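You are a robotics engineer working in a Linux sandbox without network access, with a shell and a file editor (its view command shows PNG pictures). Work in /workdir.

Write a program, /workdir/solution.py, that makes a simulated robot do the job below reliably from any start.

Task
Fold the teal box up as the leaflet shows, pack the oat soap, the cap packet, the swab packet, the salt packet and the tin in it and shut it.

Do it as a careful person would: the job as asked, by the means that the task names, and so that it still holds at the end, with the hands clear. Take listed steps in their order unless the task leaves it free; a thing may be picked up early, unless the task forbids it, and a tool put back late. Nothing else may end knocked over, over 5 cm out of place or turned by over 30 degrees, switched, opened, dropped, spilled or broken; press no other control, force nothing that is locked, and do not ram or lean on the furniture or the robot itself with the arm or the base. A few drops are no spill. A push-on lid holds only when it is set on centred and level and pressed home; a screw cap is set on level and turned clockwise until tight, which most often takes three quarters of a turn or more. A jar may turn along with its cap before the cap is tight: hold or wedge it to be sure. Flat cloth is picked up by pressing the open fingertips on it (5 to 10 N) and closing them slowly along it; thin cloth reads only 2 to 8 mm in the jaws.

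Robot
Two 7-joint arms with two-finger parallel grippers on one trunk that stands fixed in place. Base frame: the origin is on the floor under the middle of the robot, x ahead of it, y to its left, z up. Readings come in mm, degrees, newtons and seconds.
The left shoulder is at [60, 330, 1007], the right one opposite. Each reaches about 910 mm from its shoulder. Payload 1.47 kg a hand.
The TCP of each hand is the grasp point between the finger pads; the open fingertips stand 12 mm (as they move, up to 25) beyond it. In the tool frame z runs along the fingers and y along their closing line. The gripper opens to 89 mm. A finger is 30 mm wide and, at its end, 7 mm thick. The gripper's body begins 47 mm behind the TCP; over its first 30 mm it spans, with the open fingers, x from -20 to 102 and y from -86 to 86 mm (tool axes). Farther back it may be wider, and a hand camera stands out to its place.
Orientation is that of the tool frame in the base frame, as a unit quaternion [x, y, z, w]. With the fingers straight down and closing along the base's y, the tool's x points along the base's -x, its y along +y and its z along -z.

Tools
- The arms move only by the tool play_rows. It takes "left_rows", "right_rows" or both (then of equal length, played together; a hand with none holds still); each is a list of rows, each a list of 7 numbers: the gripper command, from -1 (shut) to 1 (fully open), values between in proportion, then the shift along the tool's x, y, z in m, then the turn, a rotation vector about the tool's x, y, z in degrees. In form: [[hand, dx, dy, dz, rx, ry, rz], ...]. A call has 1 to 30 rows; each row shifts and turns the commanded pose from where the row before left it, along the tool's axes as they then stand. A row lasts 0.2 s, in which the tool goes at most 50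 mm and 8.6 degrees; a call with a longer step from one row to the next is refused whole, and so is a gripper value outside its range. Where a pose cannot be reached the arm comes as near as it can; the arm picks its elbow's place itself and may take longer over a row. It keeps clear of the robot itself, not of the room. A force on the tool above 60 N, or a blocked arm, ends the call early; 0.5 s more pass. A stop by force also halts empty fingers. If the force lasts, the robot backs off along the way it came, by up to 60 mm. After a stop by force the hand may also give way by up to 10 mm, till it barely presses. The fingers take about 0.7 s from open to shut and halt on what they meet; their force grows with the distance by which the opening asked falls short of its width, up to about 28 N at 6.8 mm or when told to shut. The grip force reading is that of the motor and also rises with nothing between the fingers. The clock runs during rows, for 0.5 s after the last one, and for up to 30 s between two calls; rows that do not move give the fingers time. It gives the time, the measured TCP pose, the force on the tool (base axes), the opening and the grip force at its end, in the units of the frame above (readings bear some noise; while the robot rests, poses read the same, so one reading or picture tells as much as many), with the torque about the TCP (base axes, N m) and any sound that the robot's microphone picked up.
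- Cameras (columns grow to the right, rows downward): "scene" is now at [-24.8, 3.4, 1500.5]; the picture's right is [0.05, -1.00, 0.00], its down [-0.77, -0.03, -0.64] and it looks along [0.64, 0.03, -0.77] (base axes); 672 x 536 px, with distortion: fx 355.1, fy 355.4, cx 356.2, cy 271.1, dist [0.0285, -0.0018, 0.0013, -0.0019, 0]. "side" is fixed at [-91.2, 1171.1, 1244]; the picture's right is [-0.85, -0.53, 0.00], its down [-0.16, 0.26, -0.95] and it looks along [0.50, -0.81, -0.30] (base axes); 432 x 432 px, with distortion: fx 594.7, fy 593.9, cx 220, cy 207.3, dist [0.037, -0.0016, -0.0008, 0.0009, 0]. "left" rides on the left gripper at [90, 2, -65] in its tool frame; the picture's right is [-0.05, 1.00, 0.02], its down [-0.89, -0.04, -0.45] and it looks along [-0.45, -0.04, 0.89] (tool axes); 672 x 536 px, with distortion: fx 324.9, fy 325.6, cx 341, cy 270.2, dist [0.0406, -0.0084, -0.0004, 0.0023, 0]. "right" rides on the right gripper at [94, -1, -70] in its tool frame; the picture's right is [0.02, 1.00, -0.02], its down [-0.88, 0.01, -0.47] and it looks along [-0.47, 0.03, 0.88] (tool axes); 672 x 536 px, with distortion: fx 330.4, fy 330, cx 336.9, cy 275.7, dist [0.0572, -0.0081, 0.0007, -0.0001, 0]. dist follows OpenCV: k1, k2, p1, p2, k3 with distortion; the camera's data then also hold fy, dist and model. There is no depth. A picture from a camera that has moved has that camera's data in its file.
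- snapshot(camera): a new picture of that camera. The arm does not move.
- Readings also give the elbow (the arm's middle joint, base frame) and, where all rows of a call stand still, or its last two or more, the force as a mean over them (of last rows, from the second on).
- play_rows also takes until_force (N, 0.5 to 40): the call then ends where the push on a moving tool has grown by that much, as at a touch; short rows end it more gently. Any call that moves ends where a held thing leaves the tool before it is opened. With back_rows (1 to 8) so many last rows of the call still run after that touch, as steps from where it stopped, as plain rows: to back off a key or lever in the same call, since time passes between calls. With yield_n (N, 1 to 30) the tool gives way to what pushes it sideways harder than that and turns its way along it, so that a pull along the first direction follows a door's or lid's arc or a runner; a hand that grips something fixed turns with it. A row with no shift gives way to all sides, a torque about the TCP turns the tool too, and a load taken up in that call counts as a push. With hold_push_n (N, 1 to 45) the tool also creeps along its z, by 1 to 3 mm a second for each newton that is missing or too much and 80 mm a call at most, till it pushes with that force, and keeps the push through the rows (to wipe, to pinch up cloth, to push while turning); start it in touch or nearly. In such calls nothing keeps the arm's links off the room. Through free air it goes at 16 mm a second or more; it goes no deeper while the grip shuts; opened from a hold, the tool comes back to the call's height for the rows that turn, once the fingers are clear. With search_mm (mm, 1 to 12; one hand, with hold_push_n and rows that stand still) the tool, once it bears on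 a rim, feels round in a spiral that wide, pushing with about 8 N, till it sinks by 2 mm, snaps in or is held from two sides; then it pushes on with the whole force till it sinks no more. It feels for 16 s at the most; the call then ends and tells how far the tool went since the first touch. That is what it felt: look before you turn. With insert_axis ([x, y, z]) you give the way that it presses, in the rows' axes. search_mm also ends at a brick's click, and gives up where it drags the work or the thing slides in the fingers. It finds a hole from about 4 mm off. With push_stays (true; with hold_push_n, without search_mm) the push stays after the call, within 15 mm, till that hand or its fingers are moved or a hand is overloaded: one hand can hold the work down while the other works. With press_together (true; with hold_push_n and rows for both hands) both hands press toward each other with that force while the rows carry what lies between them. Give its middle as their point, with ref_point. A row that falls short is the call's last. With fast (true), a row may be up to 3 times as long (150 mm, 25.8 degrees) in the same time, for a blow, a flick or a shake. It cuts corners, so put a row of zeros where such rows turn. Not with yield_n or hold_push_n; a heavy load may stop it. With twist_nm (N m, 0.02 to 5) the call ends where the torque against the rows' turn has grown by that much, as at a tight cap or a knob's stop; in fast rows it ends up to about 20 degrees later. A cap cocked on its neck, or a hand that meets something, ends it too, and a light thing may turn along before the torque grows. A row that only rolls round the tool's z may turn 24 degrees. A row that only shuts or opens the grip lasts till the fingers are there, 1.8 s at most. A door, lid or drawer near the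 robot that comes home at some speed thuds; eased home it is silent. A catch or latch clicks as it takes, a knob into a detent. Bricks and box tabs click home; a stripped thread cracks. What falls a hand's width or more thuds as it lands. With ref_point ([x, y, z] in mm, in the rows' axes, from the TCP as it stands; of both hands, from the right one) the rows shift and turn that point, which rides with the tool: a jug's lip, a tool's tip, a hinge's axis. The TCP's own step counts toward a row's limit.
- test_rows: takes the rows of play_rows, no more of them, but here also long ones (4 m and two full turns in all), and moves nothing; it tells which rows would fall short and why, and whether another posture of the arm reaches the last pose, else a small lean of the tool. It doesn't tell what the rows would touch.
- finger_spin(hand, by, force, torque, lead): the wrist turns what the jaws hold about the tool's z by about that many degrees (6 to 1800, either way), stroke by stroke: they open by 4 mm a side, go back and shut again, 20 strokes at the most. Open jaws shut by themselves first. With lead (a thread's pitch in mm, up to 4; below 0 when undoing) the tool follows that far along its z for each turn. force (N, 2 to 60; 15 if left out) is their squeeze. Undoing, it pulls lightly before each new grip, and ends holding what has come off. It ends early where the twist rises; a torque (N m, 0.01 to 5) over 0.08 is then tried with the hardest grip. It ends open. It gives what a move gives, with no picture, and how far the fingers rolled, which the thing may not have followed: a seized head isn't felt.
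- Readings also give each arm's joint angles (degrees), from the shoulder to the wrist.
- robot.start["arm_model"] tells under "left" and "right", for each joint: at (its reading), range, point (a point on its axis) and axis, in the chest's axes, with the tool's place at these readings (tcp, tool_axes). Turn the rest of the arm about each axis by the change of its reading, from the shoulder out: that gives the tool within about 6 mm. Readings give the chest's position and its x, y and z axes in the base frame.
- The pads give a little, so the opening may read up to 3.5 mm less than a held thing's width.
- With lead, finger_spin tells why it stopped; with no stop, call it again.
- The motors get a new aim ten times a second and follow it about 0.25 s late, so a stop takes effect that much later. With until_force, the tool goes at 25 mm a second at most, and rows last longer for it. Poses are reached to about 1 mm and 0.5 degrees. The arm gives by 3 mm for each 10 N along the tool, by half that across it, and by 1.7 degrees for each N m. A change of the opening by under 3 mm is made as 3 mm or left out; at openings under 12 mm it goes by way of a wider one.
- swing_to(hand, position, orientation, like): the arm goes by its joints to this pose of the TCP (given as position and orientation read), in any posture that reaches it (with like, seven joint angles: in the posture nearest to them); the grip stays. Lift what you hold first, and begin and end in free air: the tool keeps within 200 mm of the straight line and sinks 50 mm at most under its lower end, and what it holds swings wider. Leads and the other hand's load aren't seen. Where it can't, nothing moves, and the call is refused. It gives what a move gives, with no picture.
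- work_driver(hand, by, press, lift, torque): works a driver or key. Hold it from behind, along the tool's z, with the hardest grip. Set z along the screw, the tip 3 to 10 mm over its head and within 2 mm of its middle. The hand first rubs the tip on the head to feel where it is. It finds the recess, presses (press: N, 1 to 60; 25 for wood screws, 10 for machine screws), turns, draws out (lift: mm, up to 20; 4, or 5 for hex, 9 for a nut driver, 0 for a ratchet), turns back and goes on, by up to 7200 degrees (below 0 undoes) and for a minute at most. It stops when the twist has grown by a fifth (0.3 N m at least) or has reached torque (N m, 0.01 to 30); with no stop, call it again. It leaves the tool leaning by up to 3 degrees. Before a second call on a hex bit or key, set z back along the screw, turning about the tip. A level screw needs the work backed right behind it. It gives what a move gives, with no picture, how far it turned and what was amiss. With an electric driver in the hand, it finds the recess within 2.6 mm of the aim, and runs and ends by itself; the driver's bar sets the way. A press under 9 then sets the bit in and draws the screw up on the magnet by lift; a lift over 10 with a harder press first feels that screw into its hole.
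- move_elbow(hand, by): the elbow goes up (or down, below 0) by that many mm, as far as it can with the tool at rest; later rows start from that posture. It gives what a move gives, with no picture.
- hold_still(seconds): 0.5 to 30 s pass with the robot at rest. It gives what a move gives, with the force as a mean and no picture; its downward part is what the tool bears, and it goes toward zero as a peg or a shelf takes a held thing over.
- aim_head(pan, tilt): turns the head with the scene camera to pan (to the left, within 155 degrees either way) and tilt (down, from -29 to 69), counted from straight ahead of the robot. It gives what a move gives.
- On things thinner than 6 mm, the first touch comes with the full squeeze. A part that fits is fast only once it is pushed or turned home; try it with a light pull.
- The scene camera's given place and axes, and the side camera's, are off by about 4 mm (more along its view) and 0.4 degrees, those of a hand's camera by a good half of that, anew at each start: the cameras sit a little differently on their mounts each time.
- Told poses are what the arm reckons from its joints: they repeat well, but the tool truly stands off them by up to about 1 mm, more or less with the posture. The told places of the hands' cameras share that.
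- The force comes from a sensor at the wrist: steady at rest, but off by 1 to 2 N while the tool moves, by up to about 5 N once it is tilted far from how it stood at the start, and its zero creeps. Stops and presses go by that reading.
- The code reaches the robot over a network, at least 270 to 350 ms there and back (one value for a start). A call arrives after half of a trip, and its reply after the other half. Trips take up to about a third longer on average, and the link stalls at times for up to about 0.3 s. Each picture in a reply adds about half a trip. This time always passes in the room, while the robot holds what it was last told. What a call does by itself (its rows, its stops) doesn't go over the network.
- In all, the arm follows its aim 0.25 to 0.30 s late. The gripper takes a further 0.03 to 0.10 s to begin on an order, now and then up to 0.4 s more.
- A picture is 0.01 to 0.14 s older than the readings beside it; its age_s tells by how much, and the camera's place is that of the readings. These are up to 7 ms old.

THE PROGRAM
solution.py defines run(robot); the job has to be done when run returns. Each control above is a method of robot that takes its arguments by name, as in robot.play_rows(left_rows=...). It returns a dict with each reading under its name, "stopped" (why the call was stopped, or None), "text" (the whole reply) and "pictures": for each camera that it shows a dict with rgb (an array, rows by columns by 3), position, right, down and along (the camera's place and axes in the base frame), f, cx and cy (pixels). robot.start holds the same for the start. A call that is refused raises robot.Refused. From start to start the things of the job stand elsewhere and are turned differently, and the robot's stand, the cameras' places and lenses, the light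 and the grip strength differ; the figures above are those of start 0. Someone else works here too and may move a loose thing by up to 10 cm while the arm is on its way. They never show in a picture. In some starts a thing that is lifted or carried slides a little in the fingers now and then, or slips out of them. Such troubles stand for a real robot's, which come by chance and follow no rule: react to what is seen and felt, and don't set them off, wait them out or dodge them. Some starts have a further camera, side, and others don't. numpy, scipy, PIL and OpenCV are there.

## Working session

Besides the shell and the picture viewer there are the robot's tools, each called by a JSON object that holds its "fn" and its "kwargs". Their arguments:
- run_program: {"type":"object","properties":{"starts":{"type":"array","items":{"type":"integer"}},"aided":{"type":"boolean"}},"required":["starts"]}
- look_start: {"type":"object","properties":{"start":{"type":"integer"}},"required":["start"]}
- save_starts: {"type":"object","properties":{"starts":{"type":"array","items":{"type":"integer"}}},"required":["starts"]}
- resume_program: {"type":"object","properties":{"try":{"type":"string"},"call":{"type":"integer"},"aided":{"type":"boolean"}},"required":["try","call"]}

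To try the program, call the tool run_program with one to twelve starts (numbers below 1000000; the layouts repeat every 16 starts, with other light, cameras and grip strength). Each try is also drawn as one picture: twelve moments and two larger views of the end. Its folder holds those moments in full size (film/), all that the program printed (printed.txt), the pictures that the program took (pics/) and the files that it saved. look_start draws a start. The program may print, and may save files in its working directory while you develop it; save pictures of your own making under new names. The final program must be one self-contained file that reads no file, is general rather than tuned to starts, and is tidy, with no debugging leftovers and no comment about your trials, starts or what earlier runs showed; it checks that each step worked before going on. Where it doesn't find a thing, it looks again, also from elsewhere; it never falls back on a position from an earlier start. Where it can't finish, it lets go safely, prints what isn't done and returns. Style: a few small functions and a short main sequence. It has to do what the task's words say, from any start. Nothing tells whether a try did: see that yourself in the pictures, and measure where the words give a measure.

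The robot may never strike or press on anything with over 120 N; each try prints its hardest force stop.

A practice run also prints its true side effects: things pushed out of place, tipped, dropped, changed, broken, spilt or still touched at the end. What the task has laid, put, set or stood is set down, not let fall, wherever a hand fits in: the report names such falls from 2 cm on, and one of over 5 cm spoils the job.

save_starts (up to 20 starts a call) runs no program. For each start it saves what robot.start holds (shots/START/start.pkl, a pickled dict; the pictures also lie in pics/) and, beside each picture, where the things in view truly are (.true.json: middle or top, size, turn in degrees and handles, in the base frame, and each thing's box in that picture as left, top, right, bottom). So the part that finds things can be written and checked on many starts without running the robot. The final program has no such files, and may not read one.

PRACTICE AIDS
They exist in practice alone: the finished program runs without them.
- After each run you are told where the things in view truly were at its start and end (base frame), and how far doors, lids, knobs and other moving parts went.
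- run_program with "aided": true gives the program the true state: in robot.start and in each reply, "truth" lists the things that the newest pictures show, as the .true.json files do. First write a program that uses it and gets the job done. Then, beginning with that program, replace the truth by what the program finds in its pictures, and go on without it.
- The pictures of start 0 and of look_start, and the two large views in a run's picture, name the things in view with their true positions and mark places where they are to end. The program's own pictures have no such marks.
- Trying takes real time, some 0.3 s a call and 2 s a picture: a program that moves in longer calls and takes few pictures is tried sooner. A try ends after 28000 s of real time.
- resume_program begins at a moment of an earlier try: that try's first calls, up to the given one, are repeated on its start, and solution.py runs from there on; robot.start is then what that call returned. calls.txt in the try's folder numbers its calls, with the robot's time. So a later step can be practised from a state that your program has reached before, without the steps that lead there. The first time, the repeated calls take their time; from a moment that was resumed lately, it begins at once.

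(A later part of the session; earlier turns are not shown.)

```bash
cd /workdir && cat src/6_pack.py src/7_main.py
```

```text
# ---------------------------------------------------------------- picking and placing

Site = namedtuple('Site', 'table sides leaflet station places')
Grasp = namedtuple('Grasp', 'cost pose width awry room')

# Where each thing goes in the box: x, y, and whether the jaws take it by its ends.
SLOTS = {'cap packet': (-35, 50, False), 'tin': (36, 50, False), 'swab packet': (0, -28, False),
         'oat soap': (-46, -26, True), 'salt packet': (45, -26, True)}


@cache
def hand_shape(gap):
    """Points on the edges of the hand and its camera, in the tool frame."""
    finger, knuckle = gap / 2, 52 + .38 * gap
    flank = vec((15, finger + 7, 24), (15, finger + 12, 14), (15, finger + 15, -28), (15, knuckle, -36),
                (22, knuckle, -65), (45, 40, -85), (40, 40, -260))
    flank = np.vstack([flank, flank[::-1] * (-1, 1, 1)])
    camera = vec((30, 23, -60), (110, 23, -58), (121, 23, -80), (40, 23, -110))
    return rim([shape * (1, side, 1) for shape in (flank, camera) for side in (1, -1)], 8)[0]


def search_table(box):
    """Rough places of all the things, from the head's camera."""
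    box.rig.withdraw()
    scene, (table, (right, left), leaflet, *_) = box.rig.look('scene'), box.site
    hidden = scene.cover([leaflet.world(LEAFLET), leaflet.world(LEAFLET * (1.25, 1, 0))])
    return find_things(scene, table.grid(np.arange(6, 600, 3), np.arange(right + 20, left - 20, 3)), hidden)


def look_down_at(rig, place):
    """The arm on that side, and its camera's view of the place from above."""
    arm, other = rig.arms[::1 if place[1] > 0 else -1]
    other.park()
    offset = (place - arm.shoulder)[:2]
    heading = bearing(offset) + arm.side * np.interp(np.linalg.norm(offset), (350, 550), (80, 0))
    arm.settle(Pose(place + 400 * UP, tool(heading, LENS_TILT, heading + 180), LENS))
    arm.follow(arm.moved(gap=89))
    return arm, rig.look(arm.name)


def likely_places(box, name):
    yield box.site.places[name]
    yield search_table(box)[name]
    yield box.frame.origin
    yield from box.site.table.grid((110, 270), np.arange(-500, 501, 200)).reshape(-1, 3)


def find_thing(box, name):
    """The arm that is over the thing, the thing and its neighbours."""
    for place in likely_places(box, name):
        for _ in range(2):
            arm, view = look_down_at(box.rig, place)
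            thing = spot_thing(view, name, place, 170)
            if thing.score < .58:
                break
            if np.linalg.norm(thing.frame.origin - place) < 50:
                others = [spot_thing(view, other, at, 80) for other, at in box.site.places.items()
                          if other != name and np.linalg.norm(at - place) < 200]
                apart = [np.linalg.norm(other.frame.origin - thing.frame.origin) > 25 for other in others]
                if any(other.score > thing.score for other, far in zip(others, apart) if not far):
                    break
                box.site.places[name] = thing.frame.origin
                return arm, thing, [other for other, far in zip(others, apart) if far and other.score > .4]
            place = thing.frame.origin
    raise Trouble(f'the {name} is nowhere to be seen')


def obstacles(box, others):
    leaflet = box.site.leaflet
    faces = [leaflet.world(LEAFLET * (1, share, 1)) for share in np.linspace(.04, 1, 13)]
    faces += [leaflet.world([(0, y, 0), (154, y, 261), (193, y, 0)]) for y in (-170, 170)]
    faces += [other.frame.world(footprint(other) + z * UP) for other in others for z in (8, 19)]
    walls = rim(box_faces(box.angles), 5)[0]
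    return np.vstack([rim(faces, 5)[0], box.frame.world(walls[walls[:, 2] > 5])])


def choose_grasp(arm, thing, around):
    """The best grasp: upright, wide open and as the slot asks, if room and reach allow."""
    styles = [(pitch, 22, 0, 4) for pitch in range(-35, 31, 5)] + [(0, 13, aside, 10) for aside in (-8, 0, 8)]
    grasps, around = [], KDTree(around)
    for quarter, (pitch, play, aside, height) in product(range(0, 360, 15 if thing.name == 'tin' else 90), styles):
        ends = quarter % 180 == 90 and thing.length > thing.width
        width, heading = thing.length if ends else thing.width, thing.frame.yaw + quarter
        pose = Pose(thing.frame.origin + (height + (6, 15) @ abs(ray(pitch))) * UP, tool(heading, pitch, heading),
                    vec(aside, 0, finger_length(width) - 6), min(width + play, 89))
        tcp = pose.point - pose.turn.apply(pose.at)
        if arm.stretch(tcp, pose.turn) > 633 or not arm.can_turn_to(pose):
            continue
        swept = np.vstack([hand_shape(pose.gap) - rise * UP for rise in range(0, 280, 40)]
                          + [hand_shape(width - 8), hand_shape(width - 26)])    # no wall may come between the jaws
        room = min(30, around.query(tcp + pose.turn.apply(swept), distance_upper_bound=30)[0].min())
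        awry = abs(pitch) + 20 * (ends != SLOTS[thing.name][2])
        cost = (awry + height + abs(aside) + np.interp(room, (0, 5, 15, 30), (250, 60, 2, 0)) + 6 * max(0, width - 72)
                + (pose.turn * arm.turn.inv()).magnitude() / 3.5)
        grasps.append(Grasp(cost, pose, width, awry, room))
    if not grasps:
        raise Trouble(f'the {thing.name} is out of reach')
    return min(grasps, key=lambda grasp: grasp.cost)


def pick_up(arm, thing, pose, width):
    shaft = -pose.turn.apply(UP)
    arm.follow(*[pose._replace(point=pose.point + shaft * rise / shaft[2], pace=FAST) for rise in (280, 150, 60)])
    view = arm.rig.look(arm.name)
    again = spot_thing(view, thing.name, thing.frame.origin, 70)
    if again.score < .3 or np.linalg.norm(again.frame.origin - thing.frame.origin) > 18:
        raise Trouble(f'the {thing.name} has moved')
    width = outer_width(view, again, lean_and_heading(pose.turn)[1], width)
    arm.feel_to(pose)
    for squeeze in np.arange(4, 13, 3.05):    # by the least steps: a hard grip crushes a packet
        arm.follow(arm.moved(gap=width - squeeze), dwell=.8)
        if arm.read('grasp_force') > 1.7:
            return
    raise Trouble(f'the jaws missed the {thing.name}')


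def raised(route, around):
    """A route's poses, raised in a single arch over whatever is in the way of the hand and its load."""
    load = Frame(TIP).grid(range(-40, 41, 10), (-25, 0, 25)).reshape(-1, 3)
    shape, plan = np.vstack([hand_shape(route[0][2]), load]), KDTree(around[:, :2])
    lifts = []
    for tcp, turn, _ in route:
        points = tcp + turn.apply(shape)
        pairs = KDTree(points[:, :2]).sparse_distance_matrix(plan, 14, output_type='ndarray')
        lifts.append(np.max(around[pairs['j'], 2] - points[pairs['i'], 2] + 16, initial=0))
    lifts = maximum_filter1d(lifts, 3)
    lifts = np.minimum(np.maximum.accumulate(lifts), np.maximum.accumulate(lifts[::-1])[::-1])
    return [Pose(tcp + lift * UP, turn, 0 * UP, gap, 30) for (tcp, turn, gap), lift in zip(route, lifts)]


def carry(box, arm, goal, around):
    """Take what the hand holds over a pose by the lowest way: straight, or along a lane beside the box."""
    arm.follow(arm.moved((THING_HEIGHT + 11) * UP))
    (_, start, level), (_, end, _) = box.frame.local(vec(arm.where(goal.at), goal.point))
    goal = goal._replace(point=vec(*goal.point[:2], arm.where(goal.at)[2]), gap=arm.gap, pace=20)
    turns = arm.turn, goal.turn, box.pose(UP, tool(-90)).turn
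    lanes = [[goal._replace(point=box.frame.world((x, y, level)), turn=turn) for y, turn in zip((start, end), pair)]
             for x in (90, 145, 175) for pair in product(turns, turns)]
    ways = [raised(arm.route([arm.moved(), *lane, goal]), around)
            for lane in ([], *lanes) if all(map(arm.can_turn_to, lane))]
    arm.follow(*min(ways, key=lambda way: sum(pose.point[2] - arm.tcp[2] + 10 for pose in way)))


def set_down(arm, grasp):
    """Lower what the hand still holds until it stands, let go of it and rise."""
    if arm.read('grasp_force') > 1:
        arm.follow(arm.moved((grasp.point[2] - 6 - arm.where(grasp.at)[2]) * UP), until_force=3)
    arm.follow(arm.moved(gap=min(89, arm.read('finger_gap') + 9)), dwell=.8)
    arm.follow(arm.moved(60 * UP))
    arm.rise(CLEAR_HEIGHT)


def outside(frame, points, x, ys):
    """How far points lie outside the strip up to x and between the ys of a frame."""
    local = frame.local(points)
    return np.hypot(np.maximum(abs(local[..., 0]) - x, 0), local[..., 1] - np.clip(local[..., 1], *ys))


def leeway(box, points):
    """How far points are from the work on the blank, on its way to the station and there."""
    station = box.site.station
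    swept = [outside(frame, points, 150, (-215, 370)) for frame in between(box.frame, station)]
    return np.min([outside(box.frame, points, 180, (-40, 70)), *swept, outside(station, points, 180, (-250, 400))], 0)


def spare_spot(box, arm, name):
    table, (right, left), *_, places = box.site
    spots = table.grid(np.arange(70, 260, 10), np.arange(right + 70, left - 70, 10)).reshape(-1, 3)
    reach = np.linalg.norm((spots - arm.shoulder)[:, :2], axis=1)
    apart = np.min([np.linalg.norm(spots - at, axis=1) for other, at in places.items() if other != name], 0)
    free = (leeway(box, spots) > 70) & (300 < reach) & (reach < 690)
    costs = np.linalg.norm(spots - places[name], axis=1) + 10 * np.maximum(0, 130 - apart) + 1e4 * ~free
    return spots[np.argmin(costs)]


def free_slot(box, thing):
    """The place and heading nearest to a thing's slot at which it fits in, along with the fingers."""
    *slot, ends = SLOTS[thing.name]
    grid = Frame(0 * UP).grid(np.arange(-120, 120), np.arange(-120, 120))
    taken = 10. * (abs(grid).max(2) > 78)
    for other in box.packed.values():
        taken += outside(other.frame, grid, other.length / 2, (-other.width / 2, other.width / 2)) == 0
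    held, free = (thing.length, thing.width) if ends else (thing.width, thing.length)
    size, detour = (int(held) + 33, int(free) + 8), np.linalg.norm(grid[..., :2] - slot, axis=2)
    turned, *spot = best([25 * ends - detour - 3000 * cv2.blur(taken, size),
                          25 * (not ends) - detour - 3000 * cv2.blur(taken, size[::-1])])
    return grid[tuple(spot)], -90 * turned


def move_thing(box, arm, thing, around, grasp, slot=None):
    """Take a thing to a slot or, if there is none or the grasp is not fit for it, to a spare spot."""
    pose = grasp.pose
    if slot and not grasp.awry:
        goal = box.pose(slot[0], tool(slot[1]), pose.at)
    else:
        goal = pose._replace(point=spare_spot(box, arm, thing.name))
    try:
        pick_up(arm, thing, pose, grasp.width)
        carry(box, arm, goal, around)
    finally:
        box.site.places[thing.name] = vec(*arm.where(pose.at)[:2], box.site.table.origin[2])
        set_down(arm, pose)


def clear_away(box, name):
    for _ in range(TRIES):
        arm, thing, others = find_thing(box, name)
        if leeway(box, thing.frame.origin) > 50:
            return
        around = obstacles(box, others)
        move_thing(box, arm, thing, around, choose_grasp(arm, thing, around))
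    raise Trouble(f'the {name} is still in the way')


def nudge(box, seat):
    """Press on a thing that lies against a wall of the box, and slide it inward."""
    arm, inward = box.rear, np.clip(-seat.origin / 2, -16, 16) * (1, 1, 0)
    box.stand_by(box.front)
    box.stand_by(arm)
    hold_ridge(box)
    box.visit(arm, box.pose(np.clip(seat.origin, -62, 62) + 62 * UP, tool(0)))
    arm.follow(arm.moved(-55 * UP), until_force=2)
    arm.press(5)
    arm.follow(arm.moved(box.frame.axes @ inward, pace=3))
    box.rig.withdraw()


def pack(box, name, slack=9):
    """Move a thing until it is seen in the box, clear of where the lid's wings and flap come down."""
    box.packed.pop(name, None)
    for _ in range(TRIES):
        arm, thing, others = find_thing(box, name)
        if outside(box.frame, thing.frame.origin, 83, (-88, 86)) < 100:
            box.locate()
        around = obstacles(box, others)
        grasp, slot = choose_grasp(arm, thing, around), free_slot(box, thing)
        seat = Frame(box.frame.local(thing.frame.origin), box.frame.flip * (thing.frame.yaw - box.frame.yaw))
        astray = abs(vec(*seat.origin - slot[0], nearest(seat.yaw, 0, 90) * (name != 'tin'))).max()
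        jutting = outside(box.frame, thing.frame.world(footprint(thing)), 76, (-77, 88)).max()
        cramped = grasp.room < 6 and abs(seat.origin).max() < 83
        if not jutting and (astray < slack or cramped):
            box.packed[name] = thing._replace(frame=seat)
            return
        if cramped:
            nudge(box, seat)
        else:
            move_thing(box, arm, thing, around, grasp, slot)
    raise Trouble(f'the {name} is not in its place')


def check_on(box, name):
    pack(box, name, np.inf)


# ---------------------------------------------------------------- the job

def find_blank(view):
    origin, yaw, _ = find_box(view, Frame(DESK_HEIGHT * UP), [{}], 180)[0]
    rough = Frame(origin, nearest(yaw, 0, 180), 1 if -90 <= yaw < 90 else -1)
    return align([view], [tealness(view)], rough, box_faces({}), find_height=True)[0]


def feel_card(arm, view, blank):
    """The height of the card's middle, by a touch where nothing lies on it."""
    spots = blank.grid((0,), (0, 70, 140, 210))
    bare = spots[best(view.sample(cv2.blur(np.float32(tealness(view) > .5), (61, 61)), spots).round(1))]
    arm.follow(Pose(bare + 45 * UP, tool(90), pace=FAST))
    if not arm.follow(arm.moved(-80 * UP, pace=3), until_force=3):
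        raise Trouble('the fingers did not reach the table')
    height = arm.where()[2] - CARD / 2
    arm.rise(CLEAR_HEIGHT)
    return height


def work_place(table, flip):
    """Along the table's edge, between the arms, with the near panels overhanging."""
    start = table.moved((108, 0, 0))
    return start.moved((0, -120 * flip - start.origin[1], CARD / 2))._replace(flip=flip)


def survey(rig):
    """Find the blank, take the table's height by touch, and tune the cameras on the blank."""
    rig.withdraw()
    rig.reply = rig.robot.aim_head(pan=0, tilt=52)
    blank, views = find_blank(rig.look('scene')), []
    middle = np.minimum(blank.world((0, 75, 390)), (560, 1e4, 1e4))
    for arm in rig.arms:
        for heading in 90 * arm.side, -90 * arm.side:
            arm.follow(Pose(middle + (0, heading, 0), tool(heading), LENS, 89, FAST))
            views.append(rig.look(arm.name))
        if arm is rig.right:
            height = feel_card(arm, views[-1], blank)
        arm.park()
    scene = rig.look('scene')
    if np.linalg.norm(find_blank(scene).origin - blank.origin) > 12:
        raise Trouble('the blank has moved')
    blank.origin[2] = height
    every = [scene, *views]
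    blank = align(every, [*map(tealness, every)], blank, box_faces({}), rig.camera_errors.values())[0]
    table, sides = find_table(scene, views, blank)
    box = Box(rig, Site(table, sides, find_leaflet(scene, table), work_place(table, blank.flip), {}), blank)
    box.site.places.update(search_table(box))
    return box


def plan(box):
    """The steps of the job, in the leaflet's order."""
    # The table's edge would catch the fingers where the near side is flush with it.
    flush = abs(box.site.table.local(box.frame.world((-140, 50, 0)))[0]) < 14
    first, second = ('far side', 'near side') if flush else ('near side', 'far side')
    return [*[(clear_away, name) for name in KINDS], (look_over, 'box'),
            (fold_up, first), (draw_near, first), (fold_up, second),
            *[(fold_in, f'{side} {end} ear') for end in ('front', 'back') for side in ('near', 'far')],
            (square_up, 'far side'), (square_up, 'near side'),
            (wedge_up, 'inner wall'), (crease, 'wall top'), (roll_over, 'inner wall'),
            (fold_up, 'far wing'), (fold_up, 'near wing'), (fold_up, 'flap'),
            (touch_up, 'far wing'), (touch_up, 'near wing'), (swing_up, 'back wall'),
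            *[(step, name) for step in (pack, check_on) for name in SLOTS], (look_over, 'box'), (shut, 'lid')]


def resume(box, name):
    box.search(name)
    look_over(box, name)


def persist(robot, step, recover):
    """Take a step; where it goes wrong, recover and take it anew."""
    for failures in range(TRIES):
        try:
            if failures:
                recover()
            return step()
        except (Trouble, robot.Refused) as trouble:
            print(f'A step went wrong: {trouble}.')
    raise Trouble(f'{TRIES} tries failed')


def run(robot):
    rig, undone = Rig(robot), [(survey, 'table')]
    try:
        box = persist(robot, partial(survey, rig), rig.withdraw)
        undone = plan(box)
        while undone:
            step, name = undone[0]
            persist(robot, partial(step, box, name), partial(resume, box, name))
            undone.pop(0)
        print('The box is folded, packed and shut.')
    except Trouble:
        print('Not done:', ', '.join(f"{step.__name__.replace('_', ' ')} the {name}" for step, name in undone))
    with suppress(Trouble):
        persist(robot, rig.withdraw, rig.wait)
```

```bash
cd /workdir && cat src/2_vision.py src/3_box.py
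```

```text
# ---------------------------------------------------------------- cameras


class Frame(namedtuple('Frame', 'origin yaw flip', defaults=(0, 1))):
    """A level frame; with flip -1 its y axis is mirrored."""

    @property
    def axes(self):
        return spin(UP, self.yaw).as_matrix() * (1, self.flip, 1)

    def world(self, points):
        return self.origin + np.asarray(points, float) @ self.axes.T

    def local(self, points):
        return (points - self.origin) @ self.axes

    def moved(self, shift, turn=0):
        return Frame(self.world(shift), self.yaw + self.flip * turn, self.flip)

    def pose(self, point, turn, at=TIP, gap=0, pace=SLOW):
        mirror = (1, self.flip, 1)
        return Pose(self.world(point), Rot.from_matrix(self.axes @ turn.as_matrix() * mirror), at * mirror, gap, pace)

    def grid(self, xs, ys):
        return self.world(np.stack(np.meshgrid(xs, ys, 0, indexing='ij'), -1)[:, :, 0])


class View:
    """A picture, and its camera corrected by an error: shift, turn, zoom and the tilt of its arm."""

    def __init__(self, picture, error):
        self.picture, self.error = picture, error
        self.rgb = cv2.GaussianBlur(picture['rgb'].astype(np.float32), (0, 0), .7)

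    def tint(self, burn=1):
        """The colours apart from their brightness; a burnt-out channel counts so many times."""
        red, green, blue = cv2.split(self.rgb * np.float32(np.interp(self.rgb, (236, 248), (1, burn))) + 1)
        return np.dstack([red - blue, 2 * green - red - blue]) / (red + green + blue)[..., None]

    def lines(self):
        """The edges in the picture, as vectors of their strength and twice their direction."""
        light = np.log(self.rgb + 20)
        runs = cv2.Sobel(light, -1, 0, 1) - 1j * cv2.Sobel(light, -1, 1, 0)
        strength = np.linalg.norm(runs, axis=2) + 1e-6
        lines = np.pad(((runs ** 2).sum(2) * np.tanh(2 * strength) / strength ** 2)[4:-4, 4:-4], 4)
        return np.dstack([lines.real, lines.imag])

    def edges(self):
        return np.linalg.norm(self.lines(), axis=2)

    def project(self, points):
        camera = self.picture
        axes = spin((*self.error[7:], 0), 1).apply([camera[axis] for axis in ('right', 'down', 'along')])
        seen = (points - camera['position']) @ (spin(self.error[3:6], 1).as_matrix() @ axes).T + self.error[:3]
        flat = seen[..., :2] / np.maximum(seen[..., 2:], 1)
        k1, k2, p1, p2, _ = camera['dist']
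        square = np.minimum((flat ** 2).sum(-1, keepdims=True), 3)
        scale = 1 + self.error[6] + k1 * square + k2 * square ** 2 + 2 * np.clip(flat, -2, 2) @ vec([p2], [p1])
        return (flat * scale + square * (p2, p1)) * (camera['f'], camera['fy']) + (camera['cx'], camera['cy'])

    def sample(self, image, points):
        return pick(image, self.project(points))

    def along(self, lines, points, runs):
        """How strongly the lines at these points run in these directions."""
        run = np.angle((self.project(points + runs) - self.project(points)) @ (1, 1j))
        return (self.sample(lines, points) @ (1, 1j) / np.exp(2j * run)).real

    def cover(self, faces):
        """The part of the picture that these faces take up."""
        mask = np.zeros(self.rgb.shape[:2], np.float32)
        for face in faces:
            cv2.fillPoly(mask, [np.int32(np.clip(self.project(face), -5000, 5000) * 16)], 1, shift=4)
        return mask


def pick(image, pixels):
    return cv2.remap(image, np.float32(np.clip(pixels, -9, 9999)), None, cv2.INTER_LINEAR,
                     borderMode=cv2.BORDER_REPLICATE)


def rim(faces, spacing):
    """Points along the faces' edges, and the edges' directions there."""
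    edges = [(a, b - a) for face in faces for a, b in zip(face, np.roll(face, -1, 0))]
    marks = [(a + f * run, run / np.linalg.norm(run)) for a, run in edges
             for f in steps(0, 1, spacing / np.linalg.norm(run))[1:-1]]
    return np.swapaxes(marks, 0, 1)


def match(plan, cell, faces, yaws, border):
    """Per cell of a top view: how well the faces stand out there, and at which yaw."""
    half = int((np.linalg.norm(np.vstack(faces), axis=1).max() + border) / cell) + 1
    scores = []
    for yaw in yaws:
        inside = np.zeros((2 * half + 1,) * 2, np.uint8)
        for face in faces:
            corners = spin(UP, yaw).apply(face)[:, 1::-1] / cell + half
            cv2.fillPoly(inside, [np.int32(corners * 16)], 1, shift=4)
        around = (cv2.distanceTransform(1 - inside, cv2.DIST_L2, 3) * cell <= border) - inside
        scores.append(cv2.filter2D(plan, -1, inside / inside.sum() - around / around.sum()))
    return np.max(scores, 0), np.asarray(yaws)[np.argmax(scores, 0)]


def best(scores):
    return np.unravel_index(np.argmax(scores), np.shape(scores))


def trace(view, image, frame, faces, reach):
    """Points of the faces' silhouette, its normals, and where the image falls off along them."""
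    points, runs = rim(faces, 4)
    pixels = view.project(frame.world(points))
    normals = (view.project(frame.world(points + runs)) - pixels) @ vec((0, 1), (-1, 0))
    normals /= np.linalg.norm(normals, axis=1, keepdims=True) + 1e-9
    offsets = np.arange(-reach - 2, reach + 2.1, .25)
    cover = pick(view.cover(map(frame.world, faces)), pixels[:, None] + normals[:, None] * vec([-2.5], [2.5]))
    facing = cover[:, 0] - cover[:, 1]
    normals *= np.sign(facing)[:, None]
    profile = pick(image, pixels[:, None] + normals[:, None] * offsets[:, None])
    falls = profile[:, :-12] - profile[:, 12:] + profile[:, 4:-8] - profile[:, 8:-4]
    found = offsets[6:-6][falls.argmax(1)]
    good = (abs(facing) > .9) & (abs(found) < reach) & np.all((pixels > 4) & (pixels < vec(*image.shape[::-1]) - 5), 1)
    good &= falls.max(1) > .3 * np.percentile(image, 99.5)
    return points[good], normals[good], (pixels + found[:, None] * normals)[good]


def misfits(views, traces, frame):
    return np.concatenate([((view.project(frame.world(points)) - found) * normals).sum(1)
                           for view, (points, normals, found) in zip(views, traces)])


def align(views, images, frame, faces, errors=(), find_height=False):
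    """The frame in which the faces fit the views, and how many rim points agree.

    The camera errors that are given are adjusted along with it.
    """
    def apply(guess):
        for error, share in zip(errors, guess[4:].reshape(-1, len(CAMERA_ERROR))):
            error[:] = share * CAMERA_ERROR
        return frame.moved(guess[:3] * (1, 1, find_height), guess[3])

    def residuals(guess):
        return np.r_[np.arctan(misfits(views, traces, apply(guess))), .05 * guess[:4], 2 * guess[4:]]

    guess = np.zeros(4 + len(errors) * len(CAMERA_ERROR))
    for reach in 16, 8, 4, 2.5:
        traces = [trace(view, image, frame, faces, reach) for view, image in zip(views, images)]
        guess = least_squares(residuals, np.r_[0, 0, 0, 0, guess[4:]], method='lm', ftol=1e-5).x
        frame = apply(guess)
    return frame, int((abs(misfits(views, traces, frame)) < 1.5).sum())


# ---------------------------------------------------------------- the box

CARD = 1.6
DESK_HEIGHT = 750           # only where the search begins
LID_RESTS = (32, 0), (40, 22), (85, 55), (90, 90)    # back wall and lid: open, fallen back, ajar, shut
Panel = namedtuple('Panel', 'parent hinge out length corners')


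def panel(parent, hinge, out, *profile):
    """A panel of the flat blank; its profile is (depth, from, to) from the hinge outward."""
    frame = Frame(vec(*hinge, 0), out)
    corners = [(depth, start, 0) for depth, start, _ in profile] + [(depth, end, 0) for depth, _, end in profile[::-1]]
    return Panel(parent, frame.origin, out, profile[-1][0], frame.world(corners))


def mirrored(right, parent):
    return Panel(parent, right.hinge * (-1, 1, 1), 180 - right.out, right.length, right.corners * (-1, 1, 1))


PANELS = {
    'floor': panel(None, (0, -88.3), 90, (0, -83.4, 83.4), (174.3, -83.4, 83.4)),
    'far side': panel('floor', (83.4, 0), 0, (0, -85.8, 83.6), (53.1, -85.8, 83.6)),
    'far front ear': panel('far side', (83.4, -85.8), -90, (0, 1, 52.4), (38, 1, 52.4), (58.5, 1, 42)),
    'far back ear': panel('far side', (83.4, 83.6), 90, (0, -52.4, -1), (38, -52.4, -1), (58.5, -42, -1)),
    'front wall': panel('floor', (0, -88.3), -90, (0, -83.4, 83.4), (54, -83.4, 83.4)),
    'wall top': panel('front wall', (0, -142.3), -90, (0, -80.3, 80.3), (4.9, -80.3, 80.3)),
    'inner wall': panel('wall top', (0, -147.2), -90, (0, -80.3, 80.3), (51.5, -78, 78)),
    'back wall': panel('floor', (0, 86), 90, (0, -83.4, 83.4), (54.1, -83.4, 83.4)),
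    'lid': panel('back wall', (0, 140.1), 90, (0, -80.3, 80.3), (166.7, -80.3, 80.3)),
    'far wing': panel('lid', (80.3, 0), 0, (0, 146, 301.5), (10, 148, 298), (19, 153, 295), (30, 167, 291),
                      (46.2, 197, 285.5)),
    'flap': panel('lid', (0, 306.8), 90, (0, -75, 75), (46.2, -64, 64)),
}
PANELS.update({name.replace('far', 'near'): mirrored(far, far.parent.replace('far', 'near'))
               for name, far in PANELS.items() if 'far' in name})


def creases(name):
    """The panels whose creases lie between a panel and the floor."""
    return [] if name == 'floor' else [name, *creases(PANELS[name].parent)]


def box_faces(angles, names=PANELS):
    """The corners of the panels, with the creases at these angles."""
    faces = []
    for name in names:
        face = PANELS[name].corners
        for hinged in creases(name):
            part = PANELS[hinged]
            face = part.hinge + spin(vec(*ray(part.out - 90), 0), angles.get(hinged, 0)).apply(face - part.hinge)
        faces.append(face)
    return faces


def tealness(view):
    teal = view.rgb @ np.float32((-1, .6, .4))
    return np.clip(teal + 15, 0, None) / (np.percentile(teal, 99) + 16)


def find_box(view, start, guesses, turn):
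    """The rough place of the box, anywhere on the table, and the guess at its angles that fits best."""
    grid = Frame(start.origin * UP).grid(np.arange(100, 1100, 6), np.arange(-700, 700, 6))
    finds = []
    for angles in guesses:
        frame = start
        for _ in range(2):    # what stands up looks different once the box has moved
            lens = view.picture['position'] - frame.origin
            faces = [frame.world(face) - frame.origin for face in box_faces(angles)]
            shadows = [lens + (face - lens) * lens[2] / (lens[2] - face[:, 2:]) for face in faces]
            scores, turns = match(view.sample(tealness(view), grid), 6, shadows, range(-turn, turn, 3), 25)
            spot = best(scores)
            frame = Frame(grid[spot], nearest(frame.yaw + turns[spot], 0), frame.flip)
        finds.append((scores[spot], frame, angles))
    score, *found = max(finds, key=lambda find: find[0])
    if score < .35:
        raise Trouble('the box is not in view')
    return found


def likeness(view, shapes):
    """For each list of faces: how well the view shows their edges, with teal inside."""
    lines, scores = cv2.GaussianBlur(view.lines(), (0, 0), 1.2), []
    for faces in shapes:
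        inside = view.sample(view.rgb, rim([.85 * face + .15 * face.mean(0) for face in faces], 5)[:1])
        scores.append(view.along(lines, *rim(faces, 3)[:, None]).mean() - np.mean(inside @ (1, -.7, 0) > 15))
    return vec(*scores)


def overflow(views, frame, faces):
    """The teal just outside the faces' silhouette, as a share of that just inside."""
    outer = inner = 1
    for view in views:
        cover, teal = view.cover(map(frame.world, faces)), tealness(view) > .6
        beyond, within = (cv2.distanceTransform(np.uint8(cover == side), cv2.DIST_L2, 3)[teal] for side in (0, 1))
        outer, inner = outer + np.sum((3 < beyond) & (beyond < 12)), inner + np.sum((0 < within) & (within < 9))
    return outer / inner


class Box:
    """The box on the table: its frame, the angles of its creases and the hands' roles."""

    def __init__(self, rig, site, frame):
        self.rig, self.site, self.frame = rig, site, frame
        self.rear, self.front = rig.arms[::frame.flip]
        self.angles, self.overfold = dict.fromkeys(PANELS, 0), dict.fromkeys(PANELS, 0)
        self.packed = {}    # the things in it, in its own frame
        self.misfit = .2    # how far the views may differ from this model

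    def pose(self, *details, **more):
        return self.frame.pose(*details, **more)

    def locate(self, leeway=np.inf, slack=0):
        """Fit the frame to what the cameras show now."""
        cameras = [arm.name for arm in self.rig.arms if self.frame.local(arm.where(LENS))[2] > 75]
        views, faces = [*map(self.rig.look, ['scene', *cameras])], box_faces(self.angles)
        frame, agreeing = align(views, [*map(tealness, views)], self.frame, faces)
        if (overflow(views, frame, faces) > self.misfit + slack
                or agreeing < 120 or np.linalg.norm(frame.origin - self.frame.origin) > leeway):
            raise Trouble('the box is not as expected')
        self.frame = frame
        return views

    def overlook(self, slack=0):
        """Locate the box with both hands looking in from above its ends."""
        for arm in self.front, self.rear:
            with suppress(self.rig.robot.Refused):
                self.stand_by(arm, 0, 215)
        return self.locate(slack=slack)

    def search(self, name):
        """After a mishap, find the box anew, and the angles of the panel that was in work."""
        self.rig.withdraw()
        self.misfit += .07
        rests = LID_RESTS if name in creases('lid') else ()
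        guesses = [self.angles] + [{**self.angles, 'back wall': wall, 'lid': lid} for wall, lid in rests]
        self.frame, self.angles = find_box(self.rig.look('scene'), self.frame, guesses, 39)
        views = self.overlook(np.inf)
        for hinged in creases(name if name in PANELS else 'back wall')[::-1]:
            self.measure(hinged, views)
        self.locate(slack=.15)

    def measure(self, name, views):
        """The angle of a panel's crease that fits the views best."""
        moving = [other for other in PANELS if other == name or name in creases(other) and self.angles[other] > -10]
        angles = np.arange(-30, 109, 1.5)
        shapes = [[*map(self.frame.world, box_faces({**self.angles, name: angle}, moving))] for angle in angles]
        self.angles[name] = angles[np.argmax(sum(likeness(view, shapes) for view in views))]
        return self.angles[name]

    def check(self, arm, name, wanted, slack=10):
        """Look at a fold from two heights; if it is short, the next try folds it further."""
        views = []
        for height in 110, 170:
            self.lift(arm, height)
            views.append(self.rig.look(arm.name))
        if 'side' in PANELS[name].parent:    # an ear pulls its side outward
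            self.measure(PANELS[name].parent, views)
        lack = wanted - self.measure(name, views)
        if lack > slack:
            self.overfold[name] += 5 * (lack < 30)
            raise Trouble(f'the {name} sprang back too far')

    def lift(self, arm, height=110):
        arm.rise(self.frame.origin[2] + height)

    def stand_by(self, arm, heading=None, distance=330):
        """Take a hand back to its own end of the box."""
        end = 1 if arm is self.rear else -1
        rest = self.pose((0, 75 + distance * end, 240), tool(90 * end if heading is None else heading))
        if self.frame.local(arm.where())[2] < 200:
            self.lift(arm, 130)
            arm.follow(arm.moved(rest.point - arm.where(), pace=FAST))
        arm.settle(rest)

    def visit(self, arm, pose, height=110):
        """Come down to a pose from above."""
        self.lift(arm, height)
        arm.follow(*[pose._replace(point=vec(*pose.point[:2], self.frame.origin[2] + level), pace=FAST)
                     for level in (height, height - 30)])
        arm.feel_to(pose)

    def pin(self, arm, x, y, lean=28):
        """Hold the card down with shut fingers, leaning away from the other hand."""
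        away = 90 if arm is self.rear else -90
        self.visit(arm, self.pose((x, y, 8), tool(away, lean, away), TOE))
        arm.press(min(32, 28 / np.linalg.norm(arm.give(UP))))    # a stretched arm bears less
        self.locate(10)
```

```bash
cd /workdir && cat src/4_table.py && cat dev/res.py dev/shim.py dev/ed.py build.sh
```

```text
# ---------------------------------------------------------------- the table and the things

LEAFLET = vec((0, 214, 0), (0, -214, 0), (154, -214, 261), (154, 214, 261))
THING_HEIGHT = 19

# A thing's usual size, the share by which that may differ and the width of its printed
# border; then its tint, and how far the light may shift that.
Kind = namedtuple('Kind', 'length width play border tint spread')
KINDS = {
    'cap packet': Kind(50, 50, .005, 4, (.105, -.12), .11),
    'tin': Kind(45, 45, .08, 4, (.39, -.05), .175),
    'swab packet': Kind(76, 34, .08, 0, (.02, .01), .11),
    'oat soap': Kind(63, 43, .08, 4, (.235, .12), .14),
    'salt packet': Kind(56, 40, .08, 4, (-.045, -.165), .115),
}


def find_table(scene, close_views, blank):
    """A frame on the table's near edge, and how far the table goes to either side."""
    lines = [view.lines() * (cv2.dilate(tealness(view), np.ones((7, 7))) < .5)[..., None]
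             for view in (scene, *close_views)]
    finds = []
    for yaw in np.arange(-16, 16, .25):
        frame = Frame((blank.origin[2] - CARD / 2) * UP, yaw)
        depths = np.arange(210, frame.local(blank.world((0, 75, 0)))[0] - 20)
        grid = frame.grid(depths, np.arange(-560, 560, 10))
        seen = [view.along(image, grid, frame.axes[:, 1]).mean(1) for view, image in zip((scene, *close_views), lines)]
        scores = seen[0] * (np.mean(seen[1:], 0).clip(0) + .03)
        finds.append((scores.max(), frame.moved((depths[scores.argmax()], 0, 0))))
    table, edges = max(finds, key=lambda find: find[0])[1], np.linalg.norm(lines[0], axis=2)
    sides = []
    for across in np.arange(-400, -860, -2), np.arange(400, 860, 2):
        lines = np.percentile(scene.sample(edges, table.grid(np.arange(20, 500, 10), across)), 25, 0)
        sides.append(across[np.argmax(lines > .3 * lines.max() + .7 * np.median(lines[:50]))])
    return table, sides


def find_leaflet(view, table):
    edges, points = cv2.GaussianBlur(view.edges(), (0, 0), 1), rim([LEAFLET], 25)[0]
    places = table.grid(np.arange(260, 520, 5), np.arange(-400, 400, 5)).reshape(-1, 1, 3)
    yaws = np.arange(-30, 31, 1.5)
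    turn, place = best([view.sample(edges, places + spin(UP, yaw).apply(points)).mean(1) for yaw in yaws])
    return Frame(places[place, 0], yaws[turn])


Thing = namedtuple('Thing', 'score name frame length width')


def footprint(thing):
    if thing.name == 'tin':
        return vec(*[(*ray(angle), 0) for angle in range(0, 360, 45)]) * thing.width / 2
    return vec((1, 1, 0), (-1, 1, 0), (-1, -1, 0), (1, -1, 0)) * (thing.length / 2, thing.width / 2, 0)


def spot_thing(view, name, centre, radius):
    """Where four edges of the thing's size close round its colour, near a point of the table."""
    kind, span, finds = KINDS[name], np.arange(-radius, radius), []
    light, straight = np.log(view.rgb + 20), .4 if name == 'tin' else .85
    tinted = np.max([weight * np.exp(-(np.linalg.norm(tint - full * vec(*kind.tint), axis=2) / kind.spread) ** 4)
                     for tint in map(view.tint, (1, 1.2, 1.45))
                     for full, weight in ((1.1, 1), (.85, 1), (.55, .6))], 0)    # glare pales it
    tinted = np.float32(tinted * np.interp(view.rgb.max(2), (50, 110), (0, 1)))

    def mean(image, length, width):
        return cv2.blur(image, (int(width) | 1, int(length) | 1))

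    for yaw in range(-90, 90, 3):
        grid = Frame(centre, yaw).grid(span, span)
        pixels = view.project(grid + THING_HEIGHT * UP)
        slopes = [np.linalg.norm(slope, axis=2) for slope in np.gradient(pick(light, pixels), axis=(0, 1))]
        ends = mean(np.tanh(15 * slopes[0]), 0, straight * kind.width)
        sides = mean(np.tanh(15 * slopes[1]), straight * kind.length, 0)
        colour = mean(pick(tinted, pixels), *vec(*kind[:2]) * max(straight, .7))
        for scale in np.arange(.9, 1.11, .034):
            long, wide = (round(scale * size / 2) for size in kind[:2])
            scores = colour * (np.roll(ends, long, 0) * np.roll(ends, -long, 0)
                               * np.roll(sides, wide, 1) * np.roll(sides, -wide, 1)) ** .25
            spot = best(scores)
            finds.append(Thing(scores[spot], name, Frame(grid[spot], yaw), scale * kind.length, scale * kind.width))
    return max(finds, key=lambda thing: thing.score)


def outer_width(view, thing, heading, width):
    """A thing's width across a heading, where a printed border may have passed for its edge."""
    top, kind = Frame(thing.frame.origin + THING_HEIGHT * UP, heading), KINDS[thing.name]
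    reaches, outer = width / 2 + np.arange(-4, kind.border, .25), 0
    for side in 1, -1:
        profile = view.sample(view.rgb, top.grid(range(-12, 13), side * reaches)).mean(0)
        change = np.linalg.norm(np.gradient(np.log(profile + 20), axis=0), axis=1)
        outer += reaches[change >= .35 * change.max()].max()
    usual = min(kind[:2], key=lambda size: abs(size - width))
    return np.clip(outer if outer > width + 1.5 else width, usual * (1 - kind.play), usual * (1 + kind.play))


def find_things(view, grid, hidden):
    """Rough places of the things: printed blobs on a 3 mm grid over the table, told apart by tint."""
    pixels = view.project(grid + THING_HEIGHT / 2 * UP)
    free = pick(cv2.dilate(np.maximum(hidden, tealness(view) > .5), np.ones((3, 3))), pixels) < .1
    plan = pick(view.rgb, pixels)
    tints = cv2.GaussianBlur(pick(view.tint(), pixels), (0, 0), 2)
    plan[~free] = np.median(plan[free], 0)
    change = np.log((plan + 20) / (cv2.medianBlur(np.uint8(plan), 51) + 20.))
    odd = np.tanh(9 * np.linalg.norm(change - .8 * change.mean(2, keepdims=True), axis=2)) * free
    printed = cv2.GaussianBlur(pick(view.edges(), pixels) * free, (0, 0), 5)
    places, costs = [], []
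    for _ in range(10):
        blobs = cv2.GaussianBlur(odd, (0, 0), 5, borderType=cv2.BORDER_CONSTANT) * printed ** .7
        spot = best(blobs)
        places.append(grid[spot])
        costs.append([np.linalg.norm(tints[spot] - kind.tint) / kind.spread - 2 * np.log(blobs[spot] + .01)
                      for kind in KINDS.values()])
        odd[np.linalg.norm(grid - grid[spot], axis=2) < 42] = 0
    return dict(zip(KINDS, vec(*places)[linear_sum_assignment(np.transpose(costs))[1]]))
# res.py RUN CALL codefile : solution.py = src + shim + stub that goes on from that call
import sys,pickle,glob,subprocess,numpy as np
run,call,code=sys.argv[1],int(sys.argv[2]),open(sys.argv[3]).read()
R,E=pickle.load(open(f'/workdir/runs/{run}/rec.pkl','rb'))[:2]
ok=[r for r in R if r['box']]
r=([r for r in ok if r['n']>call] or ok[-1:])[0]
b=([x for x in ok if x['n']<=call] or [r])[-1]
def lit(x):
    if isinstance(x,np.ndarray): return f'np.array({x.tolist()})'
    if isinstance(x,dict): return '{'+', '.join(f'{k!r}: {lit(v)}' for k,v in x.items())+'}'
    if isinstance(x,(tuple,list)): return '('+''.join(lit(v)+', ' for v in x)+')'
    return repr(x.item() if isinstance(x,np.generic) else x)
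subprocess.run(['/workdir/build.sh','dev'])
s=r.get('site')
open('/workdir/solution.py','a').write(f'''
def run(robot):
    G['spy'] = robot = Spy(robot); robot.n = {call}; G['rig'] = rig = Rig(robot)
    for k, v in {lit(E)}.items(): rig.camera_errors[k][:] = v
    G['box'] = box = Box(rig, {f"Site(Frame(*{lit(s[0])}), {lit(s[1])}, Frame(*{lit(s[2])}), Frame(*{lit(s[3])}), {lit(s[4])})" if s else None}, Frame(*{lit(r['box'][0])})); box.angles.update({lit(b['box'][1])})
    def go_on(first, last=None):
        P = plan(box); N = [f.__name__ + ' ' + n for f, n in P]
        for step, name in P[N.index(first):last and N.index(last) + 1]: persist(robot, partial(step, box, name), partial(resume, box, name))
    for arm in rig.arms:
        if arm.gap < 15: arm.gap = 0
        if np.linalg.norm(arm.force()) > 3: arm.tcp = arm.tcp - arm.give(arm.force())
    try:
'''+''.join('        '+l+'\n' for l in code.strip().split('\n'))+'''    except Exception: note(traceback.format_exc()[-700:], tstr())
    finish()
''')

# ===== dev shim
import pickle, traceback, sys, os
np.set_printoptions(suppress=True, precision=1, linewidth=250, legacy='1.25')
LOG = open('log.txt', 'w'); DET = open('detail.txt', 'w'); T = {}; REC = []; G = {}
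def note(*a):
    for f in (LOG, DET): print(f"[{G['spy'].n} t{G['spy'].t:.0f}]", *a, file=f, flush=True)
def tname(name):
    far, near = ('right', 'left') if abs(T['teal box']['yaw']) < 90 else ('left', 'right')
    return 'teal box ' + name.replace('far', far).replace('near', near).replace('wing', 'lid wing').replace('flap', 'lid flap')
def tangles(): return {n: T[tname(n)]['now'] for n in PANELS if T and tname(n) in T}
AB = {'far side': 'fS', 'near side': 'nS', 'far front ear': 'fFE', 'near front ear': 'nFE', 'far back ear': 'fBE', 'near back ear': 'nBE', 'front wall': 'FW', 'wall top': 'WT', 'inner wall': 'IW', 'back wall': 'BW', 'lid': 'LID', 'far wing': 'fW', 'near wing': 'nW', 'flap': 'FL'}
def tstr(fresh=False): return ' '.join(f"{AB[n]}={a:.0f}" + ('' if T[tname(n)]['n'] >= G['spy'].n - 3 else '?') for n, a in tangles().items() if abs(a) > 1.5 and T[tname(n)]['n'] >= G['spy'].n - 3 * (not fresh))
def terr(fr):
    if not T: return fr.origin, round(fr.yaw, 1)
    t = T['teal box']; return fr.local(vec(*t['centre']) + vec(*1.2 * ray(t['yaw'] + 90), 0)), round(nearest(t['yaw'] - fr.yaw, 0, 180), 1), t['tilt']
class Spy:
    def __init__(s, r): s.r, s.n, s.t, s.start, s.Refused = r, 0, 0, r.start, r.Refused; s.take(r.start)
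    def take(s, rep):
        s.t = rep.get('t', s.t)
        for t in rep.get('truth', []): T[t['name']] = dict(t, n=s.n)
    def __getattr__(s, k):
        def call(**kw):
            rep = getattr(s.r, k)(**kw); s.n += 1; s.take(rep)
            who = [f.name for f in traceback.extract_stack()[:-1] if f.name not in ('follow', 'run', '<module>', 'call', '<listcomp>', '<lambda>', 'w', '_run_code', '_run_module_as_main')][-2:]
            if k == 'snapshot':
                p = dict(rep['pictures'][kw['camera']]); p['rgb'] = cv2.imencode('.png', p['rgb'])[1]
                REC.append(dict(n=s.n, who=who, cam=kw['camera'], pic=p, truth=dict(T), box=G.get('box') and (tuple(G['box'].frame), dict(G['box'].angles)), site=G.get('box') and [dict(x) if isinstance(x, dict) else tuple(x) for x in G['box'].site], reply={a: b for a, b in G['rig'].reply.items() if a not in ('pictures', 'truth', 'text')}))
                return rep
            extra = [l for l in rep['text'].split('\n') if not l.startswith(('t:', 'left_', 'right_', 'chest', 'head pan')) and 'joints allow' not in l and 'changed by as much' not in l and 'stops so far' not in l]
            if extra and k == 'play_rows' and not ('until_force' in kw and rep['stopped']): note('  !!', who, ' '.join(extra)[:260])
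            b = G.get('box'); o = ''
            for h in ('left', 'right'):
                if h + '_rows' in kw or kw.get('hand') == h:
                    p = rep[h + '_position'] + Rot.from_quat(rep[h + '_orientation']).apply(TIP); F = vec(*rep[h + '_force'])
                    if b: p, F = b.frame.local(p), F @ b.frame.axes
                    o += f" {h[0].upper()} {p} F{F} g{rep[h + '_finger_gap']:.0f} q{[round(q) for q in rep[h + '_joint angles']]}"
            if o: print(s.n, f't{s.t:.0f}', '/'.join(who), ' '.join(o.split()), tstr(True), terr(b.frame) if b and T else '', file=DET, flush=True)
            return rep
        return call
def print(*a, **k):
    if 'file' in k: __import__('builtins').print(*a, **k)
    else: note('PRINT', *a, '|', tstr(), sys.exc_info()[2] and [f.name for f in traceback.extract_tb(sys.exc_info()[2]) if f.name != 'w'][1:] or ''); __import__('builtins').print(*a)
def after(owner, name, f):
    g = owner[name] if isinstance(owner, dict) else getattr(owner, name)
    def w(*a, **k):
        r = g(*a, **k); f(r, *a); return r
    w.__name__ = name
    owner.__setitem__(name, w) if isinstance(owner, dict) else setattr(owner, name, w)
GL = globals()
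after(GL, 'align', lambda r, v, i, f, *a: G.update(al=(r[1], f.local(r[0].origin)[:2], round(r[0].yaw - f.yaw, 1), 'err', *terr(r[0]))))
after(GL, 'overflow', lambda r, *a: note('locate', round(r, 2), *G['al']))
after(Box, 'measure', lambda r, b, name, v: note('measure', name, r, '|', tstr()))
after(GL, 'find_thing', lambda r, b, name: note('found', name, round(r[1].score, 2), r[1].frame.origin - T[name]['centre'] if T else '', b.frame.local(r[1].frame.origin), round(r[1].frame.yaw - b.frame.yaw)))
after(GL, 'pick_up', lambda r, arm, t, p, w: note('grip', t.name, 'est', round(w, 1), 'asked', round(arm.gap, 1), 'gap', arm.read('finger_gap'), 'N', arm.read('grasp_force'), T and ('s', round(min(T[t.name]['size'][:2], key=lambda s: abs(s - w)) - arm.gap, 1))))
after(GL, 'choose_grasp', lambda r, *a: G.update(gr=r))
after(GL, 'free_slot', lambda r, *a: G.update(sl=r))
_mt = move_thing
def move_thing(b, arm, t, ar, g, slot=None):
    if g.awry or g.room < 12: note('grasp awry', round(g.width), g.awry, 'room', round(g.room, 1), g.pose.at, round(g.pose.gap))
    if slot: note('slot', *slot)
    _mt(b, arm, t, ar, g, slot)
after(GL, 'survey', lambda b, rig: (G.update(box=b), note('survey', b.frame, terr(b.frame), b.site.table)))
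after(Rig, '__init__', lambda r, rig, robot: G.update(rig=rig))
_persist, _run = persist, run
def persist(robot, step, recover):
    if hasattr(step, 'func'): note('=====', step.func.__name__, *step.args[1:])
    return _persist(robot, step, recover)
def finish():
    G['rig'].look('scene'); note('END', tstr()); pickle.dump((REC, G['rig'].camera_errors), open('rec.pkl', 'wb'))
def run(robot):
    G['spy'] = robot = Spy(robot)
    try: _run(robot)
    except Exception: note(traceback.format_exc()[-700:], tstr())
    finish()
import glob
def sub(a, b):
    hits = [f for f in glob.glob('/workdir/src/*.py') + ['/workdir/dev/shim.py', '/workdir/dev/res.py'] if a in open(f).read()]
    assert len(hits) == 1 and open(hits[0]).read().count(a) == 1, (hits, a)
    s = open(hits[0]).read(); open(hits[0], 'w').write(s.replace(a, b))
def cut(a, z, b):
    f, = [f for f in glob.glob('/workdir/src/*.py') if a in open(f).read()]
    s = open(f).read(); i = s.index(a); j = s.index(z, i); open(f, 'w').write(s[:i] + b + s[j:])
#!/bin/bash
# build.sh [dev]
cd /workdir; cat src/*.py ${1:+dev/shim.py} > solution.py; python3 -m py_compile solution.py && wc -l solution.py
```

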